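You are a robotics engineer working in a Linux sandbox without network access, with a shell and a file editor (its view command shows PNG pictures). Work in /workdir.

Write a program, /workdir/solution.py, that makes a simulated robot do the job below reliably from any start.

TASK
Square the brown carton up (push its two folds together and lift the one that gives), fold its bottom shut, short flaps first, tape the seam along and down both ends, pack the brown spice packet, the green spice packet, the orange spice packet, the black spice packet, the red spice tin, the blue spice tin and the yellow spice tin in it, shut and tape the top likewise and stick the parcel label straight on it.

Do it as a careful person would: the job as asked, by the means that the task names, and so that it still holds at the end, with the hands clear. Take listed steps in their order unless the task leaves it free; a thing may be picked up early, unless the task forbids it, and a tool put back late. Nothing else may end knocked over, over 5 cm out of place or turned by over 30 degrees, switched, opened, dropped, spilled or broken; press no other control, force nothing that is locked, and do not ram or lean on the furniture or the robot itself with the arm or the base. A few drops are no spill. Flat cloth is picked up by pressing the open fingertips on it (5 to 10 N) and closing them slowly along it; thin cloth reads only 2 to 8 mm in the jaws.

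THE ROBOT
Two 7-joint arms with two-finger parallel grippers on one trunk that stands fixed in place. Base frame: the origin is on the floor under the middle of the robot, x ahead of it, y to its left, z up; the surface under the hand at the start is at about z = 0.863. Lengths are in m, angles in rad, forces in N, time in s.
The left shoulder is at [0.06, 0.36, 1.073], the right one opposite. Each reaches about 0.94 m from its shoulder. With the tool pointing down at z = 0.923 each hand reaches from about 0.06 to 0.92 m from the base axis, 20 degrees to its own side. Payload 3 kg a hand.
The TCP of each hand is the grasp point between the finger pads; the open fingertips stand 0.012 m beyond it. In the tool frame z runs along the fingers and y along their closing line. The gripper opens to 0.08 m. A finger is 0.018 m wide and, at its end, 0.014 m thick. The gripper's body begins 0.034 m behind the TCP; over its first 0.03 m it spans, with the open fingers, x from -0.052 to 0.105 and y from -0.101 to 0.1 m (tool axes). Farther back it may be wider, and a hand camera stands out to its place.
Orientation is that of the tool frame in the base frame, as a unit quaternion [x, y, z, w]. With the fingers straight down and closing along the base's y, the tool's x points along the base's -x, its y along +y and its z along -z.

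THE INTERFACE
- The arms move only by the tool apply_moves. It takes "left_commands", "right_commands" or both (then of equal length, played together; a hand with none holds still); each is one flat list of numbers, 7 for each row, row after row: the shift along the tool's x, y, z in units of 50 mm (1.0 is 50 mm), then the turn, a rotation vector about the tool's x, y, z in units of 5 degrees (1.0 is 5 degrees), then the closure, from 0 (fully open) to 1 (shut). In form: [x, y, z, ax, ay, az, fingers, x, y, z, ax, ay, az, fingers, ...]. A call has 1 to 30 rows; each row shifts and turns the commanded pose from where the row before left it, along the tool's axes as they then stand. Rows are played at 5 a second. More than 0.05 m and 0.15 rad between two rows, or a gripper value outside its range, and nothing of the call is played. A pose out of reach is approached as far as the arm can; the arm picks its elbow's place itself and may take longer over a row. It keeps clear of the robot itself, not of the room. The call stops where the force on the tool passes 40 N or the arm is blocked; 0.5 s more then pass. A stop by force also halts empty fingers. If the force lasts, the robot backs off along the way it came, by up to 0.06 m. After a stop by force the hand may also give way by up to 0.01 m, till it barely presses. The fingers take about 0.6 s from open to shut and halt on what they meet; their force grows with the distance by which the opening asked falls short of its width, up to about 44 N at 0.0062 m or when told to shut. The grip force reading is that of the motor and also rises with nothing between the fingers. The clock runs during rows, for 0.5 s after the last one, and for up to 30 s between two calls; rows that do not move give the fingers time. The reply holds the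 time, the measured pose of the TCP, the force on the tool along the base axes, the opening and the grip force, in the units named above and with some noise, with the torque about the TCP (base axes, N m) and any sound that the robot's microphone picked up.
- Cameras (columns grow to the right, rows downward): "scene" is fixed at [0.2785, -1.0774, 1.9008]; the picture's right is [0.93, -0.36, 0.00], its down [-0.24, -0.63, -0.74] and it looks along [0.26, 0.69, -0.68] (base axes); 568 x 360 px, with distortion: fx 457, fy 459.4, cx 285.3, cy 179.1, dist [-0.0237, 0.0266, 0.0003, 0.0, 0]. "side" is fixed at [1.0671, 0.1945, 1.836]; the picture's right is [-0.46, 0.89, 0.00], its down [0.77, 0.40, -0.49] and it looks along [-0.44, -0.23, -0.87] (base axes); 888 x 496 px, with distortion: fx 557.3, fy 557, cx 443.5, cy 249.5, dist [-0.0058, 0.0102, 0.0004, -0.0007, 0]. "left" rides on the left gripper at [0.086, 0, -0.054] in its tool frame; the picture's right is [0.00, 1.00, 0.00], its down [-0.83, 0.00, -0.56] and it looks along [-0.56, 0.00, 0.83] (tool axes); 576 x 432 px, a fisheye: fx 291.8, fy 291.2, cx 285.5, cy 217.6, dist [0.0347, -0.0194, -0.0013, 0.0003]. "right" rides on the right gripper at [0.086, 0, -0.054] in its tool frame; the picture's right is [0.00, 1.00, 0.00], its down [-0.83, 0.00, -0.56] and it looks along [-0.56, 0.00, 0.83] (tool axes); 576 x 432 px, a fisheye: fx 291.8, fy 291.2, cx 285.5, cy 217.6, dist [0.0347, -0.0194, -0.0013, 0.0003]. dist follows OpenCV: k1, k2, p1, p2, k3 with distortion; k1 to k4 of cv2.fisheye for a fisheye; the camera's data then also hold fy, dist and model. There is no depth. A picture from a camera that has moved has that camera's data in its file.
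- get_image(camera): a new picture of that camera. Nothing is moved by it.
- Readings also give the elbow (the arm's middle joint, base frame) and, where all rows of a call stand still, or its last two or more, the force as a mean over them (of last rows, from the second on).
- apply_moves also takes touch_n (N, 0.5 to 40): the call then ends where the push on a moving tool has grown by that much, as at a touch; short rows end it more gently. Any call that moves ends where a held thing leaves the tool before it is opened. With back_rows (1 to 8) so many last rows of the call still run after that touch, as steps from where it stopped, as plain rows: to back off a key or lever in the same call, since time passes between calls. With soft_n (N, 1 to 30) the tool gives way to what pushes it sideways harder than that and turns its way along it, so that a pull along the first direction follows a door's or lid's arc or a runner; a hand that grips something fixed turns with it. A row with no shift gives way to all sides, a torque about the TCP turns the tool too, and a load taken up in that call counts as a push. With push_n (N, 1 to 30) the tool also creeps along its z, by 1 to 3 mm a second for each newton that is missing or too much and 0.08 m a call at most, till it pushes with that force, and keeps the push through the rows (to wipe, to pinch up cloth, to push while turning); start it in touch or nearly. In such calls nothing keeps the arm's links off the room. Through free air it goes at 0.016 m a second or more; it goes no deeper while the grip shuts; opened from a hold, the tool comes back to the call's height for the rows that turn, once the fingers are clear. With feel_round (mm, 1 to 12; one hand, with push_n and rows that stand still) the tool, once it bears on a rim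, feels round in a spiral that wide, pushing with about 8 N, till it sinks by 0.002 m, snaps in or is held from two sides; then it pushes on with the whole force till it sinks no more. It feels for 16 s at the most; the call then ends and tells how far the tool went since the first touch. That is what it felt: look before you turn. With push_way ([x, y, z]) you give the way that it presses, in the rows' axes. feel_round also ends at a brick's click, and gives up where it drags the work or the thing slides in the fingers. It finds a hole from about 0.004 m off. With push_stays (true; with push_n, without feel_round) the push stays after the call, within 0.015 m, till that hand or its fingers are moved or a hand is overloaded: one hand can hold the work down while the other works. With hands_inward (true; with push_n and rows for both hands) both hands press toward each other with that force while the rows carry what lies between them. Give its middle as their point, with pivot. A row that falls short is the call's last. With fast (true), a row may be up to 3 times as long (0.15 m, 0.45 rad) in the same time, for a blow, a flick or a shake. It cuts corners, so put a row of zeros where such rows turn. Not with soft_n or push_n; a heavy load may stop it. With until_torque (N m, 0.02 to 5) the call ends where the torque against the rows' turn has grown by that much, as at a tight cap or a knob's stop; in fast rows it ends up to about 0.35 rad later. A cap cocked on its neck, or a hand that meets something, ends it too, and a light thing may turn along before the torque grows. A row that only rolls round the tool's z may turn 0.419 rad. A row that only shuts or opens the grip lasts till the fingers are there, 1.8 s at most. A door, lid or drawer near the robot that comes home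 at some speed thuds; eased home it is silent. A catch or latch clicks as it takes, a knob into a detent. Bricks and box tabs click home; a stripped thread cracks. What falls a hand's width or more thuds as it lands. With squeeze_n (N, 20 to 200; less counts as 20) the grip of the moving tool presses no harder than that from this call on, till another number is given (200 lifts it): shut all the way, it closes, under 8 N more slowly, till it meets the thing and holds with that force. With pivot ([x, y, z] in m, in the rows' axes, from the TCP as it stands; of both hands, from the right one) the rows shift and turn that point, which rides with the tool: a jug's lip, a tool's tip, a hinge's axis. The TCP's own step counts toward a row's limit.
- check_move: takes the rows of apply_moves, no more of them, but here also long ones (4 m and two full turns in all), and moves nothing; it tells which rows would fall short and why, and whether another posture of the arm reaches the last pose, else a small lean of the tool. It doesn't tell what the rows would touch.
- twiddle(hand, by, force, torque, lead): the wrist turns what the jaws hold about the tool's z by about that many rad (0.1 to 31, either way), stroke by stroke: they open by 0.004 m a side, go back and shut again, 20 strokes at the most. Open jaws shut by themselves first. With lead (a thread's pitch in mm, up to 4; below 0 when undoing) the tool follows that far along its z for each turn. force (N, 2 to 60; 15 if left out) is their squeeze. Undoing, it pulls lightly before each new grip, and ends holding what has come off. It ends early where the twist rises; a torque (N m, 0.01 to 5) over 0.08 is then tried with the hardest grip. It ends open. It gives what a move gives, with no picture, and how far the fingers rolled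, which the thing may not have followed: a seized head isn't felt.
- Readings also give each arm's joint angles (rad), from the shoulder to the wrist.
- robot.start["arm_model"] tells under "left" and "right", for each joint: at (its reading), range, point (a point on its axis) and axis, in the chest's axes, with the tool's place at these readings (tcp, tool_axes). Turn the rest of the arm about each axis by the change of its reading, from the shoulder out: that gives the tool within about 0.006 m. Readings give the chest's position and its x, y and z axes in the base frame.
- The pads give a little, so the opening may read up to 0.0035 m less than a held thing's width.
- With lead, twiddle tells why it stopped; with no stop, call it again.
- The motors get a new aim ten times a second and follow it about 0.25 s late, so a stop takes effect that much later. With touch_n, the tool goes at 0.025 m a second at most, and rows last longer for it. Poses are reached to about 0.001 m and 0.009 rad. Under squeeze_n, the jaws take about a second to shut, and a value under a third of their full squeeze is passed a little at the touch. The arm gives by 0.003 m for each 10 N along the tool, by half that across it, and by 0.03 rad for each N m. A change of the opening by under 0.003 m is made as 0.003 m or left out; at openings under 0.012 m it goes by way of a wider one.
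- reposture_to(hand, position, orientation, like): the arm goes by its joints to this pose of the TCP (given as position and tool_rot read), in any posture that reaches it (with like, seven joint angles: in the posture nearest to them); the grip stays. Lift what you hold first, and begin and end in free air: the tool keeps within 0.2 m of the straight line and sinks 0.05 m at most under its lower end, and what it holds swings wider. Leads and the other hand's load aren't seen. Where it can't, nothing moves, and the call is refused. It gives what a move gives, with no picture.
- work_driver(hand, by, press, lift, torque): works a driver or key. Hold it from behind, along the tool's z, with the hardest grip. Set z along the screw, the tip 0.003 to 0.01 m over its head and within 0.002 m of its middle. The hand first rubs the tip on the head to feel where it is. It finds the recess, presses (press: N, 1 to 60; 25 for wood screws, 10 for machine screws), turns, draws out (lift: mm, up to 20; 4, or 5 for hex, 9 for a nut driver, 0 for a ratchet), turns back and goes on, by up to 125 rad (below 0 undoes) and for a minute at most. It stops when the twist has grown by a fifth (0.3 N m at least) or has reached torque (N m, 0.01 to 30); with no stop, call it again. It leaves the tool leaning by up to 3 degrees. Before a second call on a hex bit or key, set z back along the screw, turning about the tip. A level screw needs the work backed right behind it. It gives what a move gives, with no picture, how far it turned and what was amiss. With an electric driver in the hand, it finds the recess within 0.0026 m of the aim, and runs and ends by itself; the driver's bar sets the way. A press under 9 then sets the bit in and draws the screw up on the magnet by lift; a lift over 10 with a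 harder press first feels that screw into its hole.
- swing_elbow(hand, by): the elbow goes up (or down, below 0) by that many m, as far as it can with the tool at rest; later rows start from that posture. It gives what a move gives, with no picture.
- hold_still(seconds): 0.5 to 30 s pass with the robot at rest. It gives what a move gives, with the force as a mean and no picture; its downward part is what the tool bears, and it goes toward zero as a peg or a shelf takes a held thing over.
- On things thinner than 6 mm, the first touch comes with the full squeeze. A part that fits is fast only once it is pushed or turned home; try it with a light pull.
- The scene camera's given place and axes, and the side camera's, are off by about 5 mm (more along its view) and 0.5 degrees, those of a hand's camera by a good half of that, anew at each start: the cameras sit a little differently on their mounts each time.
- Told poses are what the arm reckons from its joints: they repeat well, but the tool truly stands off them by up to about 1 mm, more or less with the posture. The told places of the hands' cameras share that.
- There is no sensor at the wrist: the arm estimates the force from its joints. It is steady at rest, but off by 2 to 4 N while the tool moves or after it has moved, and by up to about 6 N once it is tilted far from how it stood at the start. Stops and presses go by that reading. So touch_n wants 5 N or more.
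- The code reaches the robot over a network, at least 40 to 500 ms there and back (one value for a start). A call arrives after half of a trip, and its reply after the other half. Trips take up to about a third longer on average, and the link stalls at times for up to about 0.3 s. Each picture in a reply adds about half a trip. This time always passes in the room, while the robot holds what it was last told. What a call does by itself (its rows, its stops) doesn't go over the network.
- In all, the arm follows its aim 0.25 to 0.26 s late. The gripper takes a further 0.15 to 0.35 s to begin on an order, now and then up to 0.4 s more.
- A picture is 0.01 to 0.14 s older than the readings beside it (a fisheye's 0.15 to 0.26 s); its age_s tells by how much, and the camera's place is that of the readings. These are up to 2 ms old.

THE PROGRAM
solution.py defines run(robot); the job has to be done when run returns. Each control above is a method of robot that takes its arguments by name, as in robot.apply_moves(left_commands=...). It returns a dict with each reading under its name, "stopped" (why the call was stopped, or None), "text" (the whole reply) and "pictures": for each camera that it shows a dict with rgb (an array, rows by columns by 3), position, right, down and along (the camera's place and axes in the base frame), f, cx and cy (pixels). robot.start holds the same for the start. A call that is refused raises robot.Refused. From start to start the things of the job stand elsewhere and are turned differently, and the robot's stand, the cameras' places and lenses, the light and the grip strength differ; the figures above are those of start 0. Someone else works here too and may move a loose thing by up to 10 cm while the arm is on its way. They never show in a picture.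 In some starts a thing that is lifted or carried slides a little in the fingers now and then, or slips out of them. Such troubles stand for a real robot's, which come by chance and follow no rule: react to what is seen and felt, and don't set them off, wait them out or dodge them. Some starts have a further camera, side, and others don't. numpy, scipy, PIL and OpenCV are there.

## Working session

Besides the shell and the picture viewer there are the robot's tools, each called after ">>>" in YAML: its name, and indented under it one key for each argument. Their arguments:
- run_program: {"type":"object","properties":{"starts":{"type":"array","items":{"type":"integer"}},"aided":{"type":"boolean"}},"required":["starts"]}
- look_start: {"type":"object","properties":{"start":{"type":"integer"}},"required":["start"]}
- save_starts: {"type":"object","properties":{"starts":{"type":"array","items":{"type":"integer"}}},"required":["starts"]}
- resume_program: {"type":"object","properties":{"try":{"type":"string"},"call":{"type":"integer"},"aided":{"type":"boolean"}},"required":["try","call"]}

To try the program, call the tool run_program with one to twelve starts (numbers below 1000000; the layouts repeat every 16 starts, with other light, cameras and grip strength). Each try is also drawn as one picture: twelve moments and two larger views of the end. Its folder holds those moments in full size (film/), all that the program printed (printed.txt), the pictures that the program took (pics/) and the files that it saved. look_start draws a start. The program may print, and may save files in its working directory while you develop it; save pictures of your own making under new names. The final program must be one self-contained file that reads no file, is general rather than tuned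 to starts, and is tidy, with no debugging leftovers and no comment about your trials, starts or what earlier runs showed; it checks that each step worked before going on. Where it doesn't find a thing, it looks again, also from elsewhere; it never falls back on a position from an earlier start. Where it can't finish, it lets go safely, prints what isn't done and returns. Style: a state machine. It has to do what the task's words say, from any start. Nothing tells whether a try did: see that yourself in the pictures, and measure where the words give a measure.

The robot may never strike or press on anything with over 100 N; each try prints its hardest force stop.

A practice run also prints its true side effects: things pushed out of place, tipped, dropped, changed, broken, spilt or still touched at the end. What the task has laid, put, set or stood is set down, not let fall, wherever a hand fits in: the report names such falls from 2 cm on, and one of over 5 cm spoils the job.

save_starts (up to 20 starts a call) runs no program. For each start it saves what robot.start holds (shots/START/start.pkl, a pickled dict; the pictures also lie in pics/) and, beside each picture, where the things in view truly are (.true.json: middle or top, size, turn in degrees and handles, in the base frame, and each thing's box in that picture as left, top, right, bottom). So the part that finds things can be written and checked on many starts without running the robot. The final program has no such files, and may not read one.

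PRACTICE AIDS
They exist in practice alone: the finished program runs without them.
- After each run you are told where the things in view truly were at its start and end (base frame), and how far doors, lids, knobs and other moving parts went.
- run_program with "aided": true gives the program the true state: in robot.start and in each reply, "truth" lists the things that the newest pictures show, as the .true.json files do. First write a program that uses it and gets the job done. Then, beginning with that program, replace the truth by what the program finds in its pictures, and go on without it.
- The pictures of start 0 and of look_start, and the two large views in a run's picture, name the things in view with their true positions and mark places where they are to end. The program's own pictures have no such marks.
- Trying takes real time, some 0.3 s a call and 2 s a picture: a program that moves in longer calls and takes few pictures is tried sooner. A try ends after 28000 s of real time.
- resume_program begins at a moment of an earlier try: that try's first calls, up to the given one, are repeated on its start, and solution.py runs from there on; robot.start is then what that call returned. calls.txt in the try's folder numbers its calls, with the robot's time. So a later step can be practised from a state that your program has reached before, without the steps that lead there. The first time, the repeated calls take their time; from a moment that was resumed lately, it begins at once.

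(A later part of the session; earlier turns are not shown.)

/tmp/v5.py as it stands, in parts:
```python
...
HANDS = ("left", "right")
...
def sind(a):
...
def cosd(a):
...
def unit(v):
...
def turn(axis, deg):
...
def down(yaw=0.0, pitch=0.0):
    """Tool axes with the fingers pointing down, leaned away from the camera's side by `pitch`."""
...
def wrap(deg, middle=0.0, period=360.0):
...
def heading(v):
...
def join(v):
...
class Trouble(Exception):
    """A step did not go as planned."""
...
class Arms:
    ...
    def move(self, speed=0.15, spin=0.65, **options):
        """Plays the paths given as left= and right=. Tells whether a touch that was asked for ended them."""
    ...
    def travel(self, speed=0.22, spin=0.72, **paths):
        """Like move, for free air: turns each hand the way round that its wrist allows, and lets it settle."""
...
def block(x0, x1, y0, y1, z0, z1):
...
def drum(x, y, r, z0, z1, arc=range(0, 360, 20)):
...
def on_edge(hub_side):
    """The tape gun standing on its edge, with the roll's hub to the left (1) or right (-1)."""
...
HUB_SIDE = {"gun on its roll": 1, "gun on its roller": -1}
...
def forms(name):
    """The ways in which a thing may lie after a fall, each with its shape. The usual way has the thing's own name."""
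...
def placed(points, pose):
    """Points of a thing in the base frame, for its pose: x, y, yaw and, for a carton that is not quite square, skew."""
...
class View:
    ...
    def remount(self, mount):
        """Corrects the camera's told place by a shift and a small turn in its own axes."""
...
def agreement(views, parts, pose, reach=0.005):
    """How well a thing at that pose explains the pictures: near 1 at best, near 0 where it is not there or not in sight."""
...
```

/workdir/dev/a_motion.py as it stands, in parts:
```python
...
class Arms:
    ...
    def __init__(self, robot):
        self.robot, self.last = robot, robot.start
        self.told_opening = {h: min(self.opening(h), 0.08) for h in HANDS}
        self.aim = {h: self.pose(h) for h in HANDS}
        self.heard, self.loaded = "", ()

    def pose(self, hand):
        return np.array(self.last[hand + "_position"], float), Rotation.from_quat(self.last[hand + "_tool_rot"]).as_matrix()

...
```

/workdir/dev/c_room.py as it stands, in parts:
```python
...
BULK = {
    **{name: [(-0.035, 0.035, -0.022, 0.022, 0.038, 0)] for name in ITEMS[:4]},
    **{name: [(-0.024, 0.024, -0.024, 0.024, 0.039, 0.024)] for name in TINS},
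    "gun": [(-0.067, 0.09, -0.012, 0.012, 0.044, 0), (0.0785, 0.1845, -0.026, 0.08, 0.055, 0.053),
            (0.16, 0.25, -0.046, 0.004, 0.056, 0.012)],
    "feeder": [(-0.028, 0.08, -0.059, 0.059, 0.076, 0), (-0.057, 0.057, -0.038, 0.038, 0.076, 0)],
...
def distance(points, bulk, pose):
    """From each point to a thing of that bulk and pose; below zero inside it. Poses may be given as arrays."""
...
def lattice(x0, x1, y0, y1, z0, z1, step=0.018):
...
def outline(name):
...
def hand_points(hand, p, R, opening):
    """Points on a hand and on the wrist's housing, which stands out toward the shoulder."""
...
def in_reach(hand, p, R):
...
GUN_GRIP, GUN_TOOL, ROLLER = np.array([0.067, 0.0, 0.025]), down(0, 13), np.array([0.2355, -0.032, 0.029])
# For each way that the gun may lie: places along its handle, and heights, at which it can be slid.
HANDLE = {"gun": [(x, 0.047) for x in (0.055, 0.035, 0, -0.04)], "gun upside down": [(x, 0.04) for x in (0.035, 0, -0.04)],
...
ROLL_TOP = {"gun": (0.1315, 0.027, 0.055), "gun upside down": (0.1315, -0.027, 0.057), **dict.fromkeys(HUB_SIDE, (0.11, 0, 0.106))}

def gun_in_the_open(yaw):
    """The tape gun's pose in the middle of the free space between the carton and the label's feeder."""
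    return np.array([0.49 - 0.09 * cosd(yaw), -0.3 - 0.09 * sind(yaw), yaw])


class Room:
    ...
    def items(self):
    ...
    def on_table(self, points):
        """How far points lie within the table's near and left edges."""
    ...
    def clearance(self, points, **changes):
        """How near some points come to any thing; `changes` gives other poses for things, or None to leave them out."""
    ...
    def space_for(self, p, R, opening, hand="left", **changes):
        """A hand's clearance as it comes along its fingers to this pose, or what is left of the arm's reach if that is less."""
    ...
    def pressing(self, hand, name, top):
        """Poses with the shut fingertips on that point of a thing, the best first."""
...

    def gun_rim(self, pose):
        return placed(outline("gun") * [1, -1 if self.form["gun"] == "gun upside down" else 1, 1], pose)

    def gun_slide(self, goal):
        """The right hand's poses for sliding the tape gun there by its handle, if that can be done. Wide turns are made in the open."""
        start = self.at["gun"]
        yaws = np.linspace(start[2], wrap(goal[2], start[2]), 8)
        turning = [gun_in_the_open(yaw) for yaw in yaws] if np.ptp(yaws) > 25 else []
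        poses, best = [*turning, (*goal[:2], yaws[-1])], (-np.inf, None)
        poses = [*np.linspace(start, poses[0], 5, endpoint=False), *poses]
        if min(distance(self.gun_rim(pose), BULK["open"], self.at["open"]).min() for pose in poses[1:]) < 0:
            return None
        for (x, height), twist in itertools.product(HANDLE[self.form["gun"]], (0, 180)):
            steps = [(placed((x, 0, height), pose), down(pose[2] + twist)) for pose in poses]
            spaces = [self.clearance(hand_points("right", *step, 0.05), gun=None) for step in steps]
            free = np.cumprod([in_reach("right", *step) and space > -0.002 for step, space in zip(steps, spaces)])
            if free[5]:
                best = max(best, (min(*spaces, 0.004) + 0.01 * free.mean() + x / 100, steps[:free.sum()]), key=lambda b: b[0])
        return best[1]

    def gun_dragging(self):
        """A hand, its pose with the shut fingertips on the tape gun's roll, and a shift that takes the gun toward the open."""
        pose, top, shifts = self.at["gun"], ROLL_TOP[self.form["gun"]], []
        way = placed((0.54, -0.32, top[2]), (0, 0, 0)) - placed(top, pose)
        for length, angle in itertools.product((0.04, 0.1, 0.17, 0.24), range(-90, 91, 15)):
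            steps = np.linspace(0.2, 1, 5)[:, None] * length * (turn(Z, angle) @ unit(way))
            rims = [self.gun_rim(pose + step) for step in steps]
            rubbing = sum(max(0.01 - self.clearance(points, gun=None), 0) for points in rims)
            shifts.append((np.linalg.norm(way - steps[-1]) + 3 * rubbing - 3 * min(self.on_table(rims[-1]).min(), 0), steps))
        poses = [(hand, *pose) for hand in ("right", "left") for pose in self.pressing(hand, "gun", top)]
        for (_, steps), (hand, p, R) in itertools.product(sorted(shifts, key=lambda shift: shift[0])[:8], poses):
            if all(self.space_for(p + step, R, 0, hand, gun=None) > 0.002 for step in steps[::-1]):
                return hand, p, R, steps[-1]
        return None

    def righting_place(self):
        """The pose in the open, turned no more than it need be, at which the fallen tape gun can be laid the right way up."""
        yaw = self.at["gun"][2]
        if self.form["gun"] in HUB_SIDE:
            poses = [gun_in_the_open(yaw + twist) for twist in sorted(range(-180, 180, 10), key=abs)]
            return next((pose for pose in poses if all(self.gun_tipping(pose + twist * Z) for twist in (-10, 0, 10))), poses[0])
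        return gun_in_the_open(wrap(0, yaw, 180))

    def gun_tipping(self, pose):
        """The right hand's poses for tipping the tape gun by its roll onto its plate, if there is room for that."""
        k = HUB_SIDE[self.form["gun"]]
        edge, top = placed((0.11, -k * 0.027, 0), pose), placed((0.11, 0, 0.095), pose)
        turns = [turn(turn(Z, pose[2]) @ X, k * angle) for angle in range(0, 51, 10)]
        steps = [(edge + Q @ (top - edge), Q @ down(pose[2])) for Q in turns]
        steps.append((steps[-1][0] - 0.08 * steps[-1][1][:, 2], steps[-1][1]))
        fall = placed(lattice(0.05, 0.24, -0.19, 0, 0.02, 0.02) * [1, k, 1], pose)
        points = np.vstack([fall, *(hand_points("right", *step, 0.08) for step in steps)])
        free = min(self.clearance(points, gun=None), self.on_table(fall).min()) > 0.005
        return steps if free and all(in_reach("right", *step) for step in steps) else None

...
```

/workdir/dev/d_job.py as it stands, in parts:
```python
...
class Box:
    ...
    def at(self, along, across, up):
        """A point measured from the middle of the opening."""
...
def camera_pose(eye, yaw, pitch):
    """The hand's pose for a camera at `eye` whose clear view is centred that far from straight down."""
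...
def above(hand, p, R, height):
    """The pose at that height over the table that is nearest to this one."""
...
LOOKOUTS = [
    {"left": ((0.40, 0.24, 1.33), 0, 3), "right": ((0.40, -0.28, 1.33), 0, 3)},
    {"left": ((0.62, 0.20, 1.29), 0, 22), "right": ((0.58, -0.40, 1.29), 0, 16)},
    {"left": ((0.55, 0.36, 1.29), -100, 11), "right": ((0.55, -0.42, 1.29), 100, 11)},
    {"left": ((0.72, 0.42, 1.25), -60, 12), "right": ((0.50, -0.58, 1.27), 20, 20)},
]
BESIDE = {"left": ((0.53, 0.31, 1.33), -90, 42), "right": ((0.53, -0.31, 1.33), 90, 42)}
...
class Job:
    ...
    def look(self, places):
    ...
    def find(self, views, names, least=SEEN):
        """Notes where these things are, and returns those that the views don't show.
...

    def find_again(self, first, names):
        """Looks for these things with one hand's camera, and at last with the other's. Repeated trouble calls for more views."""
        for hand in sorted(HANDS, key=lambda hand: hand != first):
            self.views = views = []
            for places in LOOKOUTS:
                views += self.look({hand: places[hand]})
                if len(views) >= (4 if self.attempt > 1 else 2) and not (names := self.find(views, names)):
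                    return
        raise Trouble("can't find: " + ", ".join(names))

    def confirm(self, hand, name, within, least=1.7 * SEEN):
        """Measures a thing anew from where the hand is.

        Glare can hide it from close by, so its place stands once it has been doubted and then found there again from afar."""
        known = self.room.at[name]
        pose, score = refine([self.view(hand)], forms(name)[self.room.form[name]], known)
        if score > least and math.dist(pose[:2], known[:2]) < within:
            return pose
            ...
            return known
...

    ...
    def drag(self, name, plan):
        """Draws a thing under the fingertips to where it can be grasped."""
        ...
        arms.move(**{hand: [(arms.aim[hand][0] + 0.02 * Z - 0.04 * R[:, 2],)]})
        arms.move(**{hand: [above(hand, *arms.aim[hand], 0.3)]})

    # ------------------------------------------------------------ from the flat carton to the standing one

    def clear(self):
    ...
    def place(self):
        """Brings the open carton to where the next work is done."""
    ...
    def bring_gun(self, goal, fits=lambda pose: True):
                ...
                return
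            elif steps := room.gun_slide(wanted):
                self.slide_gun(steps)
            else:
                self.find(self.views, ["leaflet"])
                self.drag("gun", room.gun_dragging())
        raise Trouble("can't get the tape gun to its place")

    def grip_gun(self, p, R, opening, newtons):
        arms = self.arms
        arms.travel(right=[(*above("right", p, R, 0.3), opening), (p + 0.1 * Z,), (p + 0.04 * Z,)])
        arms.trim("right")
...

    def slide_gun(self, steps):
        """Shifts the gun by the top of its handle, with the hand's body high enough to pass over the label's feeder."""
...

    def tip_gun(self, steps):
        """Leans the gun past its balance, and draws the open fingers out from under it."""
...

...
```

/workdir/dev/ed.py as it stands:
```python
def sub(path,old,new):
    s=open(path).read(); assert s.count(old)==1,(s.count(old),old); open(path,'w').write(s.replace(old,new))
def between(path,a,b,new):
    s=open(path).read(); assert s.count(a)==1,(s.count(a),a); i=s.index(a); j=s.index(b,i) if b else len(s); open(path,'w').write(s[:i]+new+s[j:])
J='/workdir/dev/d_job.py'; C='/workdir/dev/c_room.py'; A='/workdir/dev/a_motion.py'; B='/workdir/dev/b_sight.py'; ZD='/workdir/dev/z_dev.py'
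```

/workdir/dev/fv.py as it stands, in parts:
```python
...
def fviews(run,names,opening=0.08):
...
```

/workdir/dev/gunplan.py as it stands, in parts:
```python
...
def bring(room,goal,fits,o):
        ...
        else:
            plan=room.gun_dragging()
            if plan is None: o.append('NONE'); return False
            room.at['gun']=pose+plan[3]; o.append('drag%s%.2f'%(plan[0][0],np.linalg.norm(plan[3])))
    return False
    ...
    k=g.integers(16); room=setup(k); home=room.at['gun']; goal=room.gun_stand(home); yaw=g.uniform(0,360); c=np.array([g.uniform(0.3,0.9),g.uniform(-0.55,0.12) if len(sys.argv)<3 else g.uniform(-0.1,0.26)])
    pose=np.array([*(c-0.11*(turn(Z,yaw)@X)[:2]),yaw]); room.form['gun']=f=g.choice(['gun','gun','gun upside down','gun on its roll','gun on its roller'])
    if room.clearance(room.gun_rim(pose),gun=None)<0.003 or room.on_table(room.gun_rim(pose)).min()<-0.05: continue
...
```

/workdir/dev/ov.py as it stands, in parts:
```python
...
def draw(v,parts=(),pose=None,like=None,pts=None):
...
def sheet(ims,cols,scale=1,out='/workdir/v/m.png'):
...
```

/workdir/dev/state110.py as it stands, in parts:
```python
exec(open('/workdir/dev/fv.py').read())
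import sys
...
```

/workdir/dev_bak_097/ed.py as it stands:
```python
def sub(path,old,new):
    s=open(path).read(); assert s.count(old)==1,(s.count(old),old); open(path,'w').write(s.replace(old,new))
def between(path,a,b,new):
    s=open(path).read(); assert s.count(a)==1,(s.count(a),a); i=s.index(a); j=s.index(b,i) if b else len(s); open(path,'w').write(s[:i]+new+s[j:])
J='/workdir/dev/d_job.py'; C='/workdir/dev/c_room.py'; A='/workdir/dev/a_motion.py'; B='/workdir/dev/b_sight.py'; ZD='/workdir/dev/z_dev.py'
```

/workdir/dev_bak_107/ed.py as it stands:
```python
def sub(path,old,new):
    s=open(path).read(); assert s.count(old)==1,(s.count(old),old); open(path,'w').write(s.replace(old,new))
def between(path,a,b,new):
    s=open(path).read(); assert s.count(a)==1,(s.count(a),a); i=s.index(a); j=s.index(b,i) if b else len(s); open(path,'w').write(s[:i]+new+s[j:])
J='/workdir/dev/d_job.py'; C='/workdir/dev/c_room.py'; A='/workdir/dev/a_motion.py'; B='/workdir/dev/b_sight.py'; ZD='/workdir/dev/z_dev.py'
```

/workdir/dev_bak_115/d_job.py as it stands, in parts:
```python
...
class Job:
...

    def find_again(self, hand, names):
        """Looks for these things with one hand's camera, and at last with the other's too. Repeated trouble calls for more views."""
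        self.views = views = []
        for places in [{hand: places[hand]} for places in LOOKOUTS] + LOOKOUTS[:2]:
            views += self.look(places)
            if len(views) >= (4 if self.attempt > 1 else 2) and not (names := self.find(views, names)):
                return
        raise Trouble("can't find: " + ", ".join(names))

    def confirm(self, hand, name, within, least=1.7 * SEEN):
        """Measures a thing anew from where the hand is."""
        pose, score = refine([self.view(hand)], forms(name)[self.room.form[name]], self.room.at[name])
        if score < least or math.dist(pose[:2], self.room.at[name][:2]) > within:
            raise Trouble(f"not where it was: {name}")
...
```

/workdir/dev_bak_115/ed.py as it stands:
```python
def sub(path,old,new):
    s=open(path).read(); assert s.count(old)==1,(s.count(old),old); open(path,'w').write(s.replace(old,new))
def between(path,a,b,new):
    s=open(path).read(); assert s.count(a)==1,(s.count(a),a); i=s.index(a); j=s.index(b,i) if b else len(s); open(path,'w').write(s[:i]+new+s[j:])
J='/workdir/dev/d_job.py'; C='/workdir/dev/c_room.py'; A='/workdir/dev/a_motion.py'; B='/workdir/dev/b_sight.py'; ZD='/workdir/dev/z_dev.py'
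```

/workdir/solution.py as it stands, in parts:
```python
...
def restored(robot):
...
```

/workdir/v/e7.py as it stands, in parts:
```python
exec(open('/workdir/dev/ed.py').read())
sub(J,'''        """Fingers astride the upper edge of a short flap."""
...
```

View /workdir/runs/122_start110/film.png

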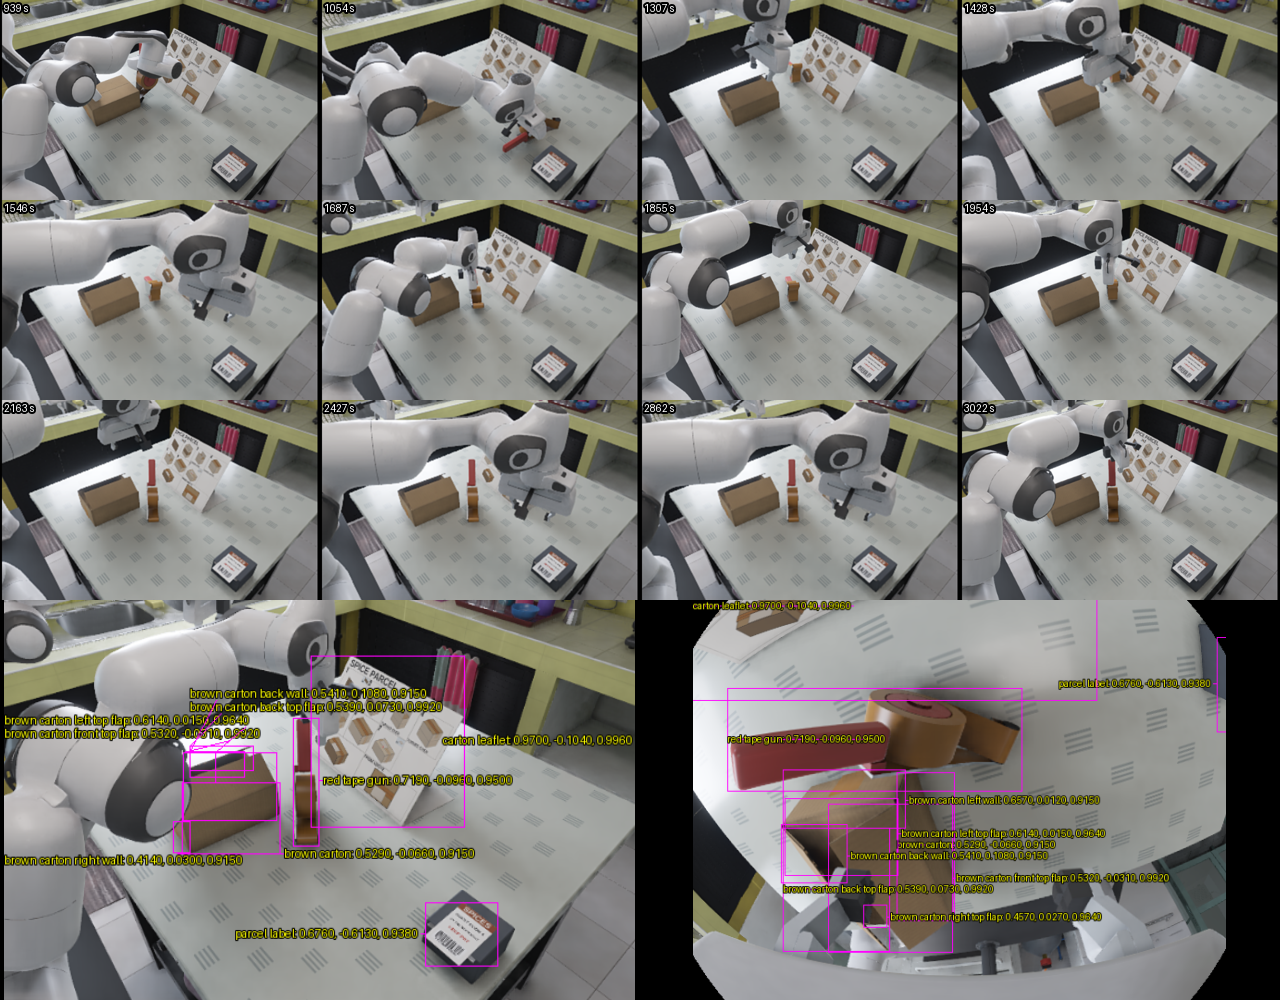

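```bash
cd /workdir && cp final_v4.py solution.py; sed -n 1,112p dev/b_sight.py
```

```text
# ---------------------------------------------------------------- the shapes of things

HALF_L, HALF_W, FLAP = 0.122, 0.0875, 0.085
ITEMS = ("brown", "green", "orange", "black", "red", "blue", "yellow")
TINS = ITEMS[4:]


def block(x0, x1, y0, y1, z0, z1):
    return np.array([(x, y, z) for z in (z0, z1) for x in (x0, x1) for y in (y0, y1)], float)


def drum(x, y, r, z0, z1, arc=range(0, 360, 20)):
    return np.array([(x + r * cosd(a), y + r * sind(a), z) for z in (z0, z1) for a in arc])


def drawing(*corners):
    """A drawing on the leaning page of the leaflet, from its corners as (sideways, height)."""
    return np.array([(h / 2, -u, h) for u, h in corners])


def on_edge(hub_side):
    """The tape gun standing on its edge, with the roll's hub to the left (1) or right (-1)."""
    pitch = {1: 20, -1: -6.6}[hub_side]
    axes = np.array([(cosd(pitch), sind(pitch), 0), (0, 0, hub_side), hub_side * np.array([sind(pitch), -cosd(pitch), 0])])
    parts = [("orange", drum(0.1315, 0.027, 0.053, 0.004, 0.054)), ("red", block(-0.067, 0.067, -0.011, 0.011, 0.016, 0.042))]
    return [(colour, (corners - (-0.067, 0.011 * hub_side, 0.029)) @ axes.T - 0.067 * X) for colour, corners in parts]


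HUB_SIDE = {"gun on its roll": 1, "gun on its roller": -1}
# A thing is a list of convex parts, each with its colour, in the thing's own axes and above the table.
SHAPES = {
    **{name: [(name, block(-0.035, 0.035, -0.022, 0.022, 0, 0.038))] for name in ITEMS[:4]},
    **{name: [(name, drum(0, 0, 0.0235, 0.008, 0.039))] for name in TINS},
    "flat": [("card", block(-0.206, 0.206, -0.1355, 0.1355, 0, 0.01))],
    "gun": [("red", drum(0.1315, 0.027, 0.036, 0.054, 0.055)), ("red", block(-0.067, 0.067, -0.011, 0.011, 0.016, 0.042))],
    "feeder": [("dark", block(-0.028, 0.08, -0.059, 0.059, 0, 0.074)), ("print", block(-0.057, 0.057, -0.038, 0.038, 0.075, 0.075))],
    "label": [("pale", block(-0.038, 0.057, -0.038, 0.038, 0.105, 0.105))],
    "leaflet": [("ink", drawing((-0.146, 0.055), (-0.113, 0.082), (-0.05, 0.062), (-0.052, 0.035), (-0.085, 0.013), (-0.144, 0.033))),
                ("ink", drawing((0.054, 0.014), (0.054, 0.076), (0.151, 0.076), (0.151, 0.014))),
                ("ink", drawing((-0.097, 0.142), (-0.065, 0.158), (-0.005, 0.14), (-0.006, 0.115), (-0.035, 0.097), (-0.094, 0.118)))],
}
YAWS = {**dict.fromkeys([*ITEMS, "on its side"], range(0, 180, 20)), **dict.fromkeys(TINS, [0]), "leaning": range(0, 360, 20),
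        "flat": range(0, 180, 6), "gun": range(0, 360, 10), "feeder": range(-45, 46, 10), "leaflet": range(-40, 41, 5)}
# How much higher than usual an item lies that has fallen onto another.
RAISED = {"leaning": 0.02, "stacked": 0.039}


def forms(name):
    """The ways in which a thing may lie after a fall, each with its shape. The usual way has the thing's own name."""
    ways = {name: SHAPES[name]}
    if name == "gun":
        ways["gun upside down"] = [("red", drum(0.1315, -0.027, 0.036, 0.054, 0.055, range(210, 331, 20))),
                                   ("red", block(-0.067, 0.052, -0.011, 0.011, 0.01, 0.036))]
        ways.update({form: on_edge(side) for form, side in HUB_SIDE.items()})
    if name in ITEMS:
        [(_, corners)] = SHAPES[name]
        ways["stacked"] = [(name, corners + RAISED["stacked"] * Z)]
        if name in TINS:
            ways["upside down"] = [("brass", drum(0, 0, 0.0235, 0.038, 0.039))]
            ways["on its side"] = [((name, "brass"), drum(0, 0.024, 0.0235, -0.019, 0.019)[:, [0, 2, 1]])]
        else:
            ways["on its end"] = [(name, block(-0.022, 0.022, -0.019, 0.019, 0, 0.07))]
            ways["leaning"] = [(name, (corners - 0.019 * Z) @ turn(Y, 40) + 0.037 * Z)]
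    return ways


def lying_tube(angle):
    """The opened carton on its side, about the middle of its lower wall, with its narrow walls at that angle."""
    corners = block(-0.1233, 0.1233, -0.1355, 0.1355, 0, 1)
    return [("card", corners * [1, 1, 0.007 + 0.171 * sind(angle)] + 0.171 * cosd(angle) * corners[:, 2:] * X)]


def standing(height, angle):
    """The upright carton, with its upper long flaps hinged at that height and folded in by that angle."""
    ridge, top = 0.088 - FLAP * sind(angle), height + FLAP * cosd(angle) + 0.001
    return [("card", np.vstack([block(-0.1205, 0.1205, -0.087, 0.087, height - 0.101, height),
                                block(-0.121, 0.121, -0.079, 0.079, 0, height if angle else top),
                                block(-0.112, 0.112, -0.087, 0.087, 0, height), block(-0.112, 0.112, -ridge, ridge, top, top)]))]


def placed(points, pose):
    """Points of a thing in the base frame, for its pose: x, y, yaw and, for a carton that is not quite square, skew."""
    yaw, skewed = pose[2], sum(pose[2:])
    return np.asarray(points, float) @ [[cosd(yaw), sind(yaw), 0], [-sind(skewed), cosd(skewed), 0], Z] + [pose[0], pose[1], TABLE]


# ---------------------------------------------------------------- sight

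# Hue, its spread, and the saturation from which a colour counts in full.
HUES = {"brown": (19, 5, 0.48), "green": (96, 22, 0.33), "orange": (31, 5, 0.6), "red": (1, 8, 0.48),
        "blue": (220, 20, 0.42), "yellow": (48, 7, 0.68), "brass": (42, 6, 0.3), "card": (29, 10, 0.3), "ink": (26, 14, 0.28)}
CELL = 0.004
AREA = np.stack(np.meshgrid(np.arange(0.15, 1.15, CELL), np.arange(-0.85, 0.65, CELL), [TABLE], indexing="ij"), -1)[:, :, 0]
# A shadow can draw a peak of the coarse search aside, so the fine search tries these places round it.
AROUND = [0.014 * ring * turn(Z, a) @ X for ring, step in enumerate((360, 60, 30)) for a in range(0, 360, step)]


def ramp(v, none, full):
    return np.clip((v - none) / (full - none), 0, 1)


class View:
    """A picture of a hand camera, with its colours taken relative to those of the bare table.

    With `screen` set to the standing carton's pose, what lies behind that counts as out of sight."""

    def __init__(self, picture, hand, opening, mount):
        self.picture, self.hand, self.screen = picture, hand, None
        self.remount(mount)
        rgb = cv2.GaussianBlur(np.float32(picture["rgb"]), (0, 0), 0.8)
```

```bash
cd /workdir && python3 dev/sheet.py 122_start110 3 520 608_scene 629_scene 667_scene 717_scene 756_scene 779_scene 781_right 784_right 790_left
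```

```text
(no output)
```

View /workdir/v/m.png

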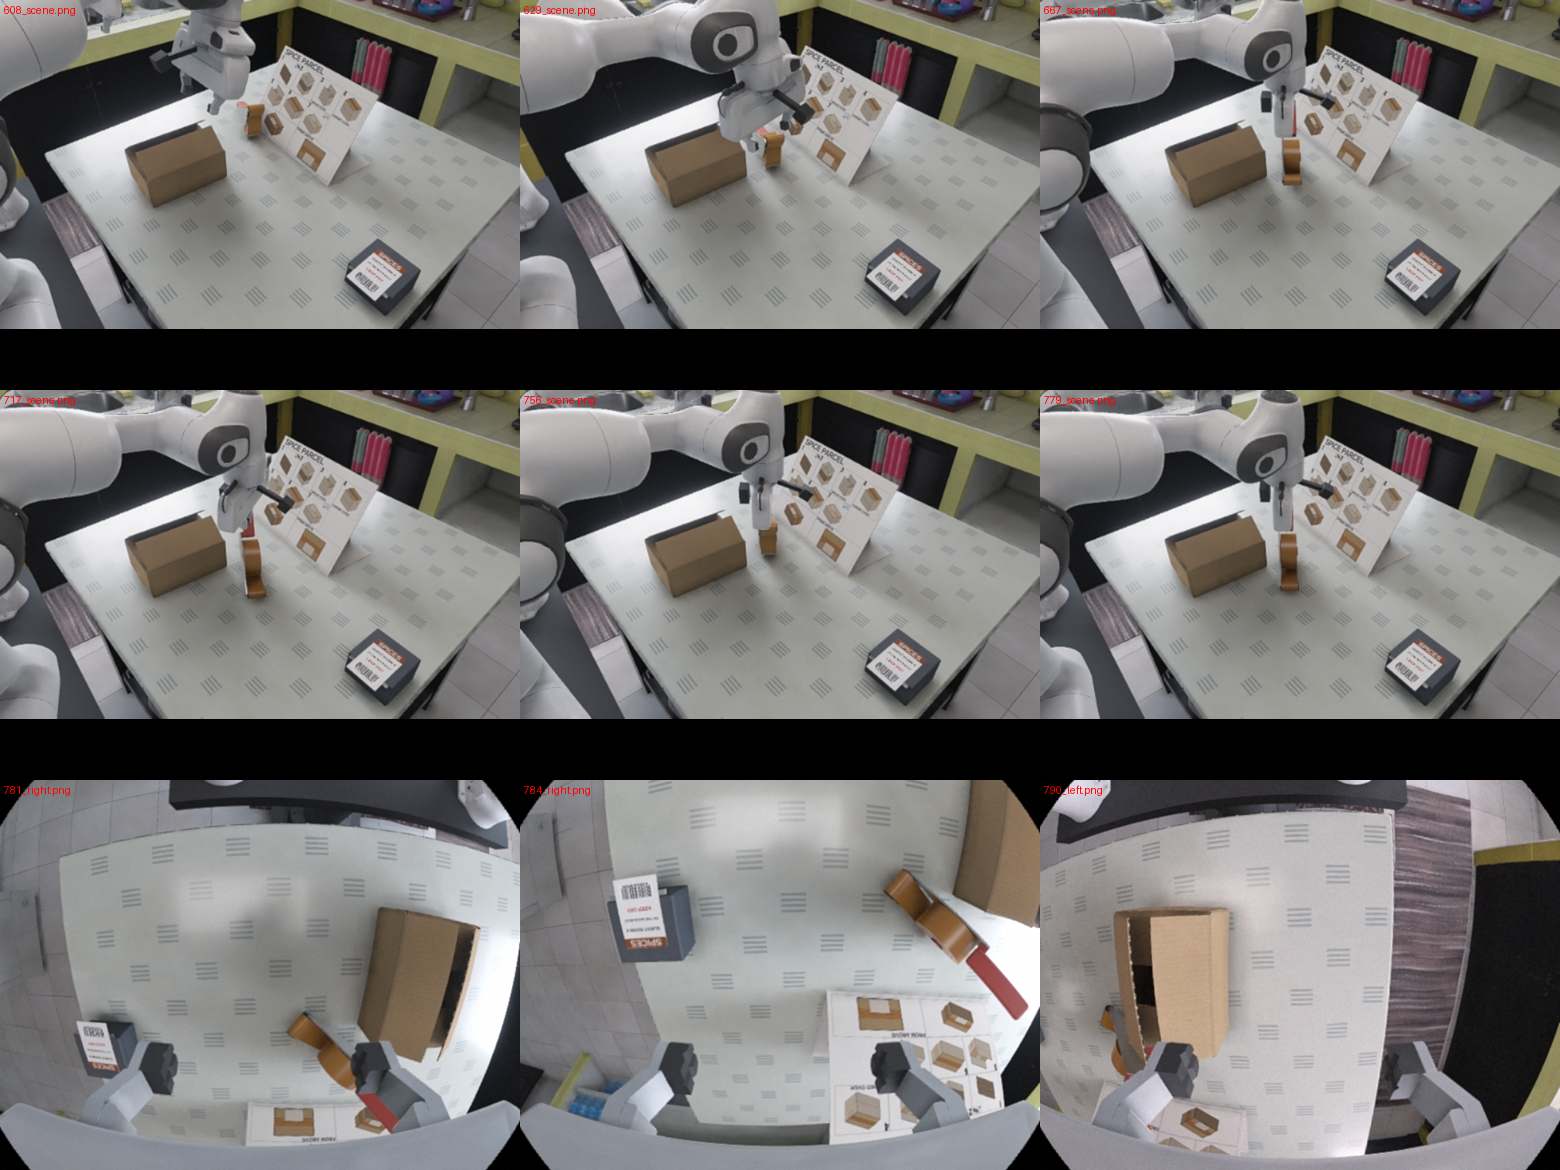

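```bash
cd /workdir && python3 - <<'E'
exec(open('dev/ed.py').read())
between(J,'    def find_again(self, first, names):','    def confirm(','''    def find_again(self, hand, names):
        """Looks for these things with one hand's camera, and at last with the other's. Repeated trouble calls for more views."""
        self.views = views = []
        for places in LOOKOUTS:
            views += self.look({hand: places[hand]})
            if len(views) >= (4 if self.attempt > 1 else 2) and not (names := self.find(views, names)):
                return
        [other] = set(HANDS) - {hand}
        self.views = [view for places in (*LOOKOUTS[:3], BESIDE) for view in self.look({other: places[other]})]
        if names := self.find(self.views, names):
            raise Trouble("can't find: " + ", ".join(names))

''')
sub(J,'''        arms.move(**{hand: [above(hand, *arms.aim[hand], 0.3)]})

''','''        arms.move(**{hand: [above(hand, *arms.aim[hand], 0.3)]})
        arms.travel(**{hand: [camera_pose(*BESIDE[hand])]})

''')
sub(J,'''            else:
                self.find(self.views, ["leaflet"])
                self.drag("gun", room.gun_dragging())
        raise Trouble("can't get the tape gun to its place")
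''','''            else:
                self.free_gun()
        raise Trouble("can't get the tape gun to its place")

    def free_gun(self):
        """Shifts the gun some way toward the open: in the fingers if there is room to grip it, or else under their tips."""
        room = self.room
        self.find(self.views, ["leaflet"])
        shifts = room.gun_shifts()
        if steps := next(filter(None, (room.gun_slide(room.at["gun"] + shift) for shift in shifts[:3])), None):
            self.slide_gun(steps)
        else:
            self.drag("gun", room.gun_dragging(shifts))
''')
between(C,'    def gun_dragging(self):','    def righting_place(','''    def gun_shifts(self):
        """The best straight shifts for getting the tape gun toward the open."""
        pose = self.at["gun"]
        way = ([0.54, -0.32, 0] - placed(ROLL_TOP[self.form["gun"]], pose)) * [1, 1, 0]

        def cost(shift):
            rims = [self.gun_rim(pose + t * shift) for t in np.linspace(0.2, 1, 5)]
            rubbing = sum(max(0.01 - self.clearance(points, gun=None), 0) for points in rims)
            return np.linalg.norm(way - shift) + 3 * rubbing - 3 * min(self.on_table(rims[-1]).min(), 0)
        shifts = [length * turn(Z, angle) @ unit(way) for length in (0.04, 0.1, 0.17, 0.24) for angle in range(-90, 91, 15)]
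        return sorted(shifts, key=cost)[:8]

    def gun_dragging(self, shifts):
        """A hand, its pose with the shut fingertips on the tape gun's roll, and the first of these shifts that it has room for."""
        poses = [(hand, *pose) for hand in ("right", "left") for pose in self.pressing(hand, "gun", ROLL_TOP[self.form["gun"]])]
        for shift, (hand, p, R) in itertools.product(shifts, poses):
            if all(self.space_for(p + t * shift, R, 0, hand, gun=None) > 0.002 for t in np.linspace(1, 0.2, 5)):
                return hand, p, R, shift
        return None

''')
between(B,'def on_edge(hub_side):','# A thing is a list of convex','''def on_edge(hub_side, pitch, hub):
    """The tape gun standing on its edge: with the roll's hub to the left (1) or right (-1), at that pitch, and its hub at that place."""
    axes = np.array([(cosd(pitch), sind(pitch), 0), (0, 0, hub_side), hub_side * np.array([sind(pitch), -cosd(pitch), 0])])
    parts = [("orange", drum(0.1315, 0.027, 0.053, 0.004, 0.054)), ("red", block(-0.067, 0.067, -0.011, 0.011, 0.016, 0.042))]
    return [(colour, (corners - (0.1315, 0.027, 0.029)) @ axes.T + hub) for colour, corners in parts]


ON_EDGE = XXX
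''')
E
python3 - <<'E'
import numpy as np
for hs,p in ((1,20),(-1,-6.6)):
    c,s=np.cos(np.radians(p)),np.sin(np.radians(p))
    axes=np.array([(c,s,0),(0,0,hs),hs*np.array([s,-c,0])])
    print((np.array([0.1315,0.027,0.029])-(-0.067,0.011*hs,0.029))@axes.T-[0.067,0,0])
E
grep -n "HUB_SIDE" dev/*.py
```

```text
[0.12500131 0.         0.05285592]
[0.12581688 0.         0.06056319]
dev/b_sight.py:55:        ways.update({form: on_edge(side) for form, side in HUB_SIDE.items()})
dev/c_room.py:88:          **dict.fromkeys(HUB_SIDE, [(-0.045, 0.021)])}
dev/c_room.py:89:ROLL_TOP = {"gun": (0.1315, 0.027, 0.055), "gun upside down": (0.1315, -0.027, 0.057), **dict.fromkeys(HUB_SIDE, (0.11, 0, 0.106))}
dev/c_room.py:306:        if self.form["gun"] in HUB_SIDE:
dev/c_room.py:313:        k = HUB_SIDE[self.form["gun"]]
dev/d_job.py:607:            if form in HUB_SIDE and (steps := room.gun_tipping(pose)):
dev/gunplan.py:12:        if form in HUB_SIDE and room.gun_tipping(pose): room.form['gun']='gun'; o.append('tip')
```

```bash
cd /workdir && python3 - <<'E'
exec(open('dev/ed.py').read())
between(B,'def on_edge(hub_side, pitch, hub):','# A thing is a list of convex','''def on_edge(hub_side, pitch, height):
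    """The tape gun standing on its edge at that pitch, with the roll's hub at that height and to the left (1) or right (-1)."""
    axes = np.array([(cosd(pitch), sind(pitch), 0), (0, 0, hub_side), hub_side * np.array([sind(pitch), -cosd(pitch), 0])])
    parts = [("orange", drum(0.1315, 0.027, 0.053, 0.004, 0.054)), ("red", block(-0.067, 0.067, -0.011, 0.011, 0.016, 0.042))]
    return [(colour, (corners - (0.1315, 0.027, 0.029)) @ axes.T + (0.1255, 0, height)) for colour, corners in parts]


ON_EDGE = {"gun on its roll": (1, 20, 0.053), "gun on its roller": (-1, -6.6, 0.0606), "gun with its handle up": (1, -50, 0.053)}
''')
sub(B,'ways.update({form: on_edge(side) for form, side in HUB_SIDE.items()})','ways.update({form: on_edge(*stance) for form, stance in ON_EDGE.items()})')
between(C,'# For each way that the gun may lie: places along','\n\ndef gun_in_the_open','''# For each way that the gun may lie: places along it, and heights, at which it can be gripped. On its edge, the last serves to tip it.
HOLDS = {"gun": [(x, 0.047) for x in (0.055, 0.035, 0, -0.04)], "gun upside down": [(x, 0.04) for x in (0.035, 0, -0.04)],
         **dict.fromkeys(ON_EDGE, [(-0.045, 0.021), (0.11, 0.095)]), "gun with its handle up": [(0.033, 0.205)]}
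ROLL_TOP = {"gun": (0.1315, 0.027, 0.055), "gun upside down": (0.1315, -0.027, 0.057), **dict.fromkeys(ON_EDGE, (0.11, 0, 0.106))}
''')
between(C,'    def gun_rim(self, pose):','    def gun_shifts(','''    def gun_rim(self, pose):
        return placed(outline("gun") * [1, {"gun": 1, "gun upside down": -1}.get(self.form["gun"], 0.55), 1], pose)

    def gun_slide(self, goal):
        """The right hand's poses and opening for sliding the tape gun there, if that can be done. Wide turns are made in the open."""
        start = self.at["gun"]
        yaws = np.linspace(start[2], wrap(goal[2], start[2]), 8)
        turning = [gun_in_the_open(yaw) for yaw in yaws] if np.ptp(yaws) > 25 else []
        poses, best = [*turning, (*goal[:2], yaws[-1])], (-np.inf, None)
        poses = [*np.linspace(start, poses[0], 5, endpoint=False), *poses]
        if min(distance(self.gun_rim(pose), BULK["open"], self.at["open"]).min() for pose in poses[1:]) < 0:
            return None
        for (x, height), twist in itertools.product(HOLDS[self.form["gun"]], (0, 180)):
            steps, opening = [(placed((x, 0, height), pose), down(pose[2] + twist)) for pose in poses], 0.05 if height < 0.05 else 0.08
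            spaces = [self.clearance(hand_points("right", *step, opening), gun=None) for step in steps]
            free = np.cumprod([in_reach("right", *step) and space > -0.002 for step, space in zip(steps, spaces)])
            if free[5]:
                best = max(best, (min(*spaces, 0.004) + 0.01 * free.mean() + x / 100, (steps[:free.sum()], opening)), key=lambda b: b[0])
        return best[1]

''')
sub(C,'if self.form["gun"] in HUB_SIDE:','if self.form["gun"] in ON_EDGE:')
sub(C,'''        """The right hand's poses for tipping the tape gun by its roll onto its plate, if there is room for that."""
        k = HUB_SIDE[self.form["gun"]]
        edge, top = placed((0.11, -k * 0.027, 0), pose), placed((0.11, 0, 0.095), pose)
''','''        """The right hand's poses for tipping the tape gun onto its plate, if there is room for that."""
        k, (x, height) = ON_EDGE[self.form["gun"]][0], HOLDS[self.form["gun"]][-1]
        edge, top = placed((x, -k * 0.027, 0), pose), placed((x, 0, height), pose)
''')
sub(C,'lattice(0.05, 0.24, -0.19, 0, 0.02, 0.02)','lattice(x - 0.06, 0.24, min(-0.19, -0.06 - height), 0, 0.02, 0.02)')
sub(J,'if form in HUB_SIDE and','if form in ON_EDGE and')
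sub(J,'''            elif steps := room.gun_slide(wanted):
                self.slide_gun(steps)
''','''            elif plan := room.gun_slide(wanted):
                self.slide_gun(*plan)
''')
sub(J,'''        if steps := next(filter(None, (room.gun_slide(room.at["gun"] + shift) for shift in shifts[:3])), None):
            self.slide_gun(steps)
''','''        if plan := next(filter(None, (room.gun_slide(room.at["gun"] + shift) for shift in shifts[:3])), None):
            self.slide_gun(*plan)
''')
between(J,'    def slide_gun(self, steps):','    def tip_gun(','''    def slide_gun(self, steps, opening):
        """Shifts the gun by its top, with the hand's body high enough to pass over the label's feeder."""
        self.grip_gun(*steps[0], opening, 200)
        self.arms.move(right=steps, speed=0.04, spin=0.3)
        self.arms.move(right=[(None, None, opening)] * 3 + [above("right", *steps[-1], 0.3)])

''')
sub(J,'''        arms.travel(right=[(*above("right", p, R, 0.3), opening), (p + 0.1 * Z,), (p + 0.04 * Z,)])''','''        arms.travel(right=[(*above("right", p, R, 0.31), opening), (p + 0.1 * Z,), (p + 0.04 * Z,)])''')
G='/workdir/dev/gunplan.py'
between(G,'        if form in HUB_SIDE','    return False\nif sys','''        if form in ON_EDGE and room.gun_tipping(pose):
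            if 'up' in form: room.at['gun']=np.array([*placed((0.04,-0.2,0),pose)[:2],pose[2]+50])
            room.form['gun']='gun'; o.append('tip')
        elif form=='gun upside down' and there: room.form['gun']='gun'; room.at['gun']=gun_in_the_open(0); o.append('over')
        elif form=='gun' and there and fits(pose): return True
        elif plan:=room.gun_slide(wanted) or next(filter(None,(room.gun_slide(pose+s) for s in room.gun_shifts()[:3])),None):
            steps=plan[0]
            Q=steps[-1][1]@steps[0][1].T; p=Q@(np.array([*pose[:2],0])-steps[0][0]*[1,1,0])+steps[-1][0]; room.at['gun']=np.array([*p[:2],pose[2]+heading(Q@X)]); o.append('slide%d'%len(steps))
        else:
            plan=room.gun_dragging(room.gun_shifts())
            if plan is None: o.append('NONE'); return False
            room.at['gun']=pose+plan[3]; o.append('drag%s%.2f'%(plan[0][0],np.linalg.norm(plan[3])))
''')
sub(G,"'gun on its roller'])","'gun on its roller','gun with its handle up'])")
E
cat > /tmp/t2.py <<'E'
exec(open('/workdir/dev/fv.py').read()); exec(open('/tmp/st.txt').read())
class Rb: start={h+k:v for h in HANDS for k,v in (('_opening',0.08),('_position',[0,0,0]),('_tool_rot',[0,1,0,0]))}
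job=restored(Rb); room=job.room; room.at['open']=np.array([0.539,0.02,176.]); job.lifted={'gun'}
ims=[]
for names in (['617_right','619_right'],['631_right','634_right'],['669_right','671_right'],['781_right','784_right'],['781_right','784_right','786_right','788_right']):
    vs=fviews('122_start110',names)
    for v in vs: v.remount(job.mounts[v.hand])
    print(job.find(vs,['gun']),room.at['gun'],room.form['gun'],agreement(vs,forms('gun')[room.form['gun']],room.at['gun']))
    ims.append(draw(vs[1],forms('gun')[room.form['gun']],room.at['gun']))
ims.append(draw(vs[2],forms('gun')[room.form['gun']],room.at['gun']))
sheet(ims,3,0.9)
E
python3 /tmp/t2.py; (timeout 400 python3 dev/gunplan.py 0 > /tmp/g1.txt &  timeout 400 python3 dev/gunplan.py 120 > /tmp/g2.txt; wait); cut -c1-170 /tmp/g1.txt; cut -c1-170 /tmp/g2.txt
```

```text
['gun'] [ 0.6803 -0.4719 -3.3628] gun 0.0
[] [8.02732380e-01 4.99284567e-02 2.44516416e+02] gun on its roll 0.18593162298202515
[] [ 7.74429440e-01 -6.15868292e-02  2.30202563e+02] gun with its handle up 0.22689981758594513
[] [ 7.83953190e-01 -9.30547607e-03  2.33185310e+02] gun with its handle up 0.3464019000530243
[] [ 7.83465814e-01 -7.68816206e-03  2.33852006e+02] gun with its handle up 0.2697729766368866
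0 True True slide6 slide6
1 True True
2 True True
3 True True
4 True True
5 True True
6 True True
7 True True
8 True True
9 True True
10 True True
11 True True
12 True True
13 True True
14 True True slide6 slide6
15 True True
3 with its handle up [ 0.83 -0.23] 310 False slide6 slide6 slide6 slide6 slide6 slide6 slide6 slide6 slide6 slide6 [ 4.3000e-01 -2.3000e-01  3.1006e+02] 1s
13  [ 0.89 -0.55] 50 True slide6 dragr0.04 dragr0.04 dragr0.04 dragr0.04 dragr0.04 dragr0.04 slide6 slide14 [ 0.52 -0.41 12.29] 3s
12 with its handle up [ 0.82 -0.52] 262 False dragr0.10 slide6 slide6 slide6 slide6 slide6 slide6 slide6 slide6 slide6 [ 5.0000e-01 -2.1000e-01  2.6151e+02] 1s
8 with its handle up [ 0.86 -0.15] 332 False dragr0.24 slide6 slide6 slide6 slide6 slide6 slide6 slide6 slide6 slide6 [ 4.100e-01 -2.600e-01  3.318e+02] 1s
8 with its handle up [ 0.56 -0.36] 3 False slide6 slide6 slide6 slide6 slide6 slide6 slide6 slide6 slide6 slide6 [ 0.4  -0.3   2.63] 1s
0 with its handle up [ 0.32 -0.04] 110 False slide6 slide6 slide6 slide6 slide6 slide6 slide6 slide6 slide6 slide6 [  0.52  -0.38 110.17] 1s
0 with its handle up [ 0.42 -0.22] 114 False slide6 slide6 slide6 slide6 slide6 slide6 slide6 slide6 slide6 slide6 [  0.53  -0.38 113.54] 1s
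12 with its handle up [ 0.89 -0.33] 323 False dragr0.24 slide6 slide6 slide6 slide6 slide6 slide6 slide6 slide6 slide6 [ 4.2000e-01 -2.5000e-01  3.2323e+02] 1s
bad 7
```

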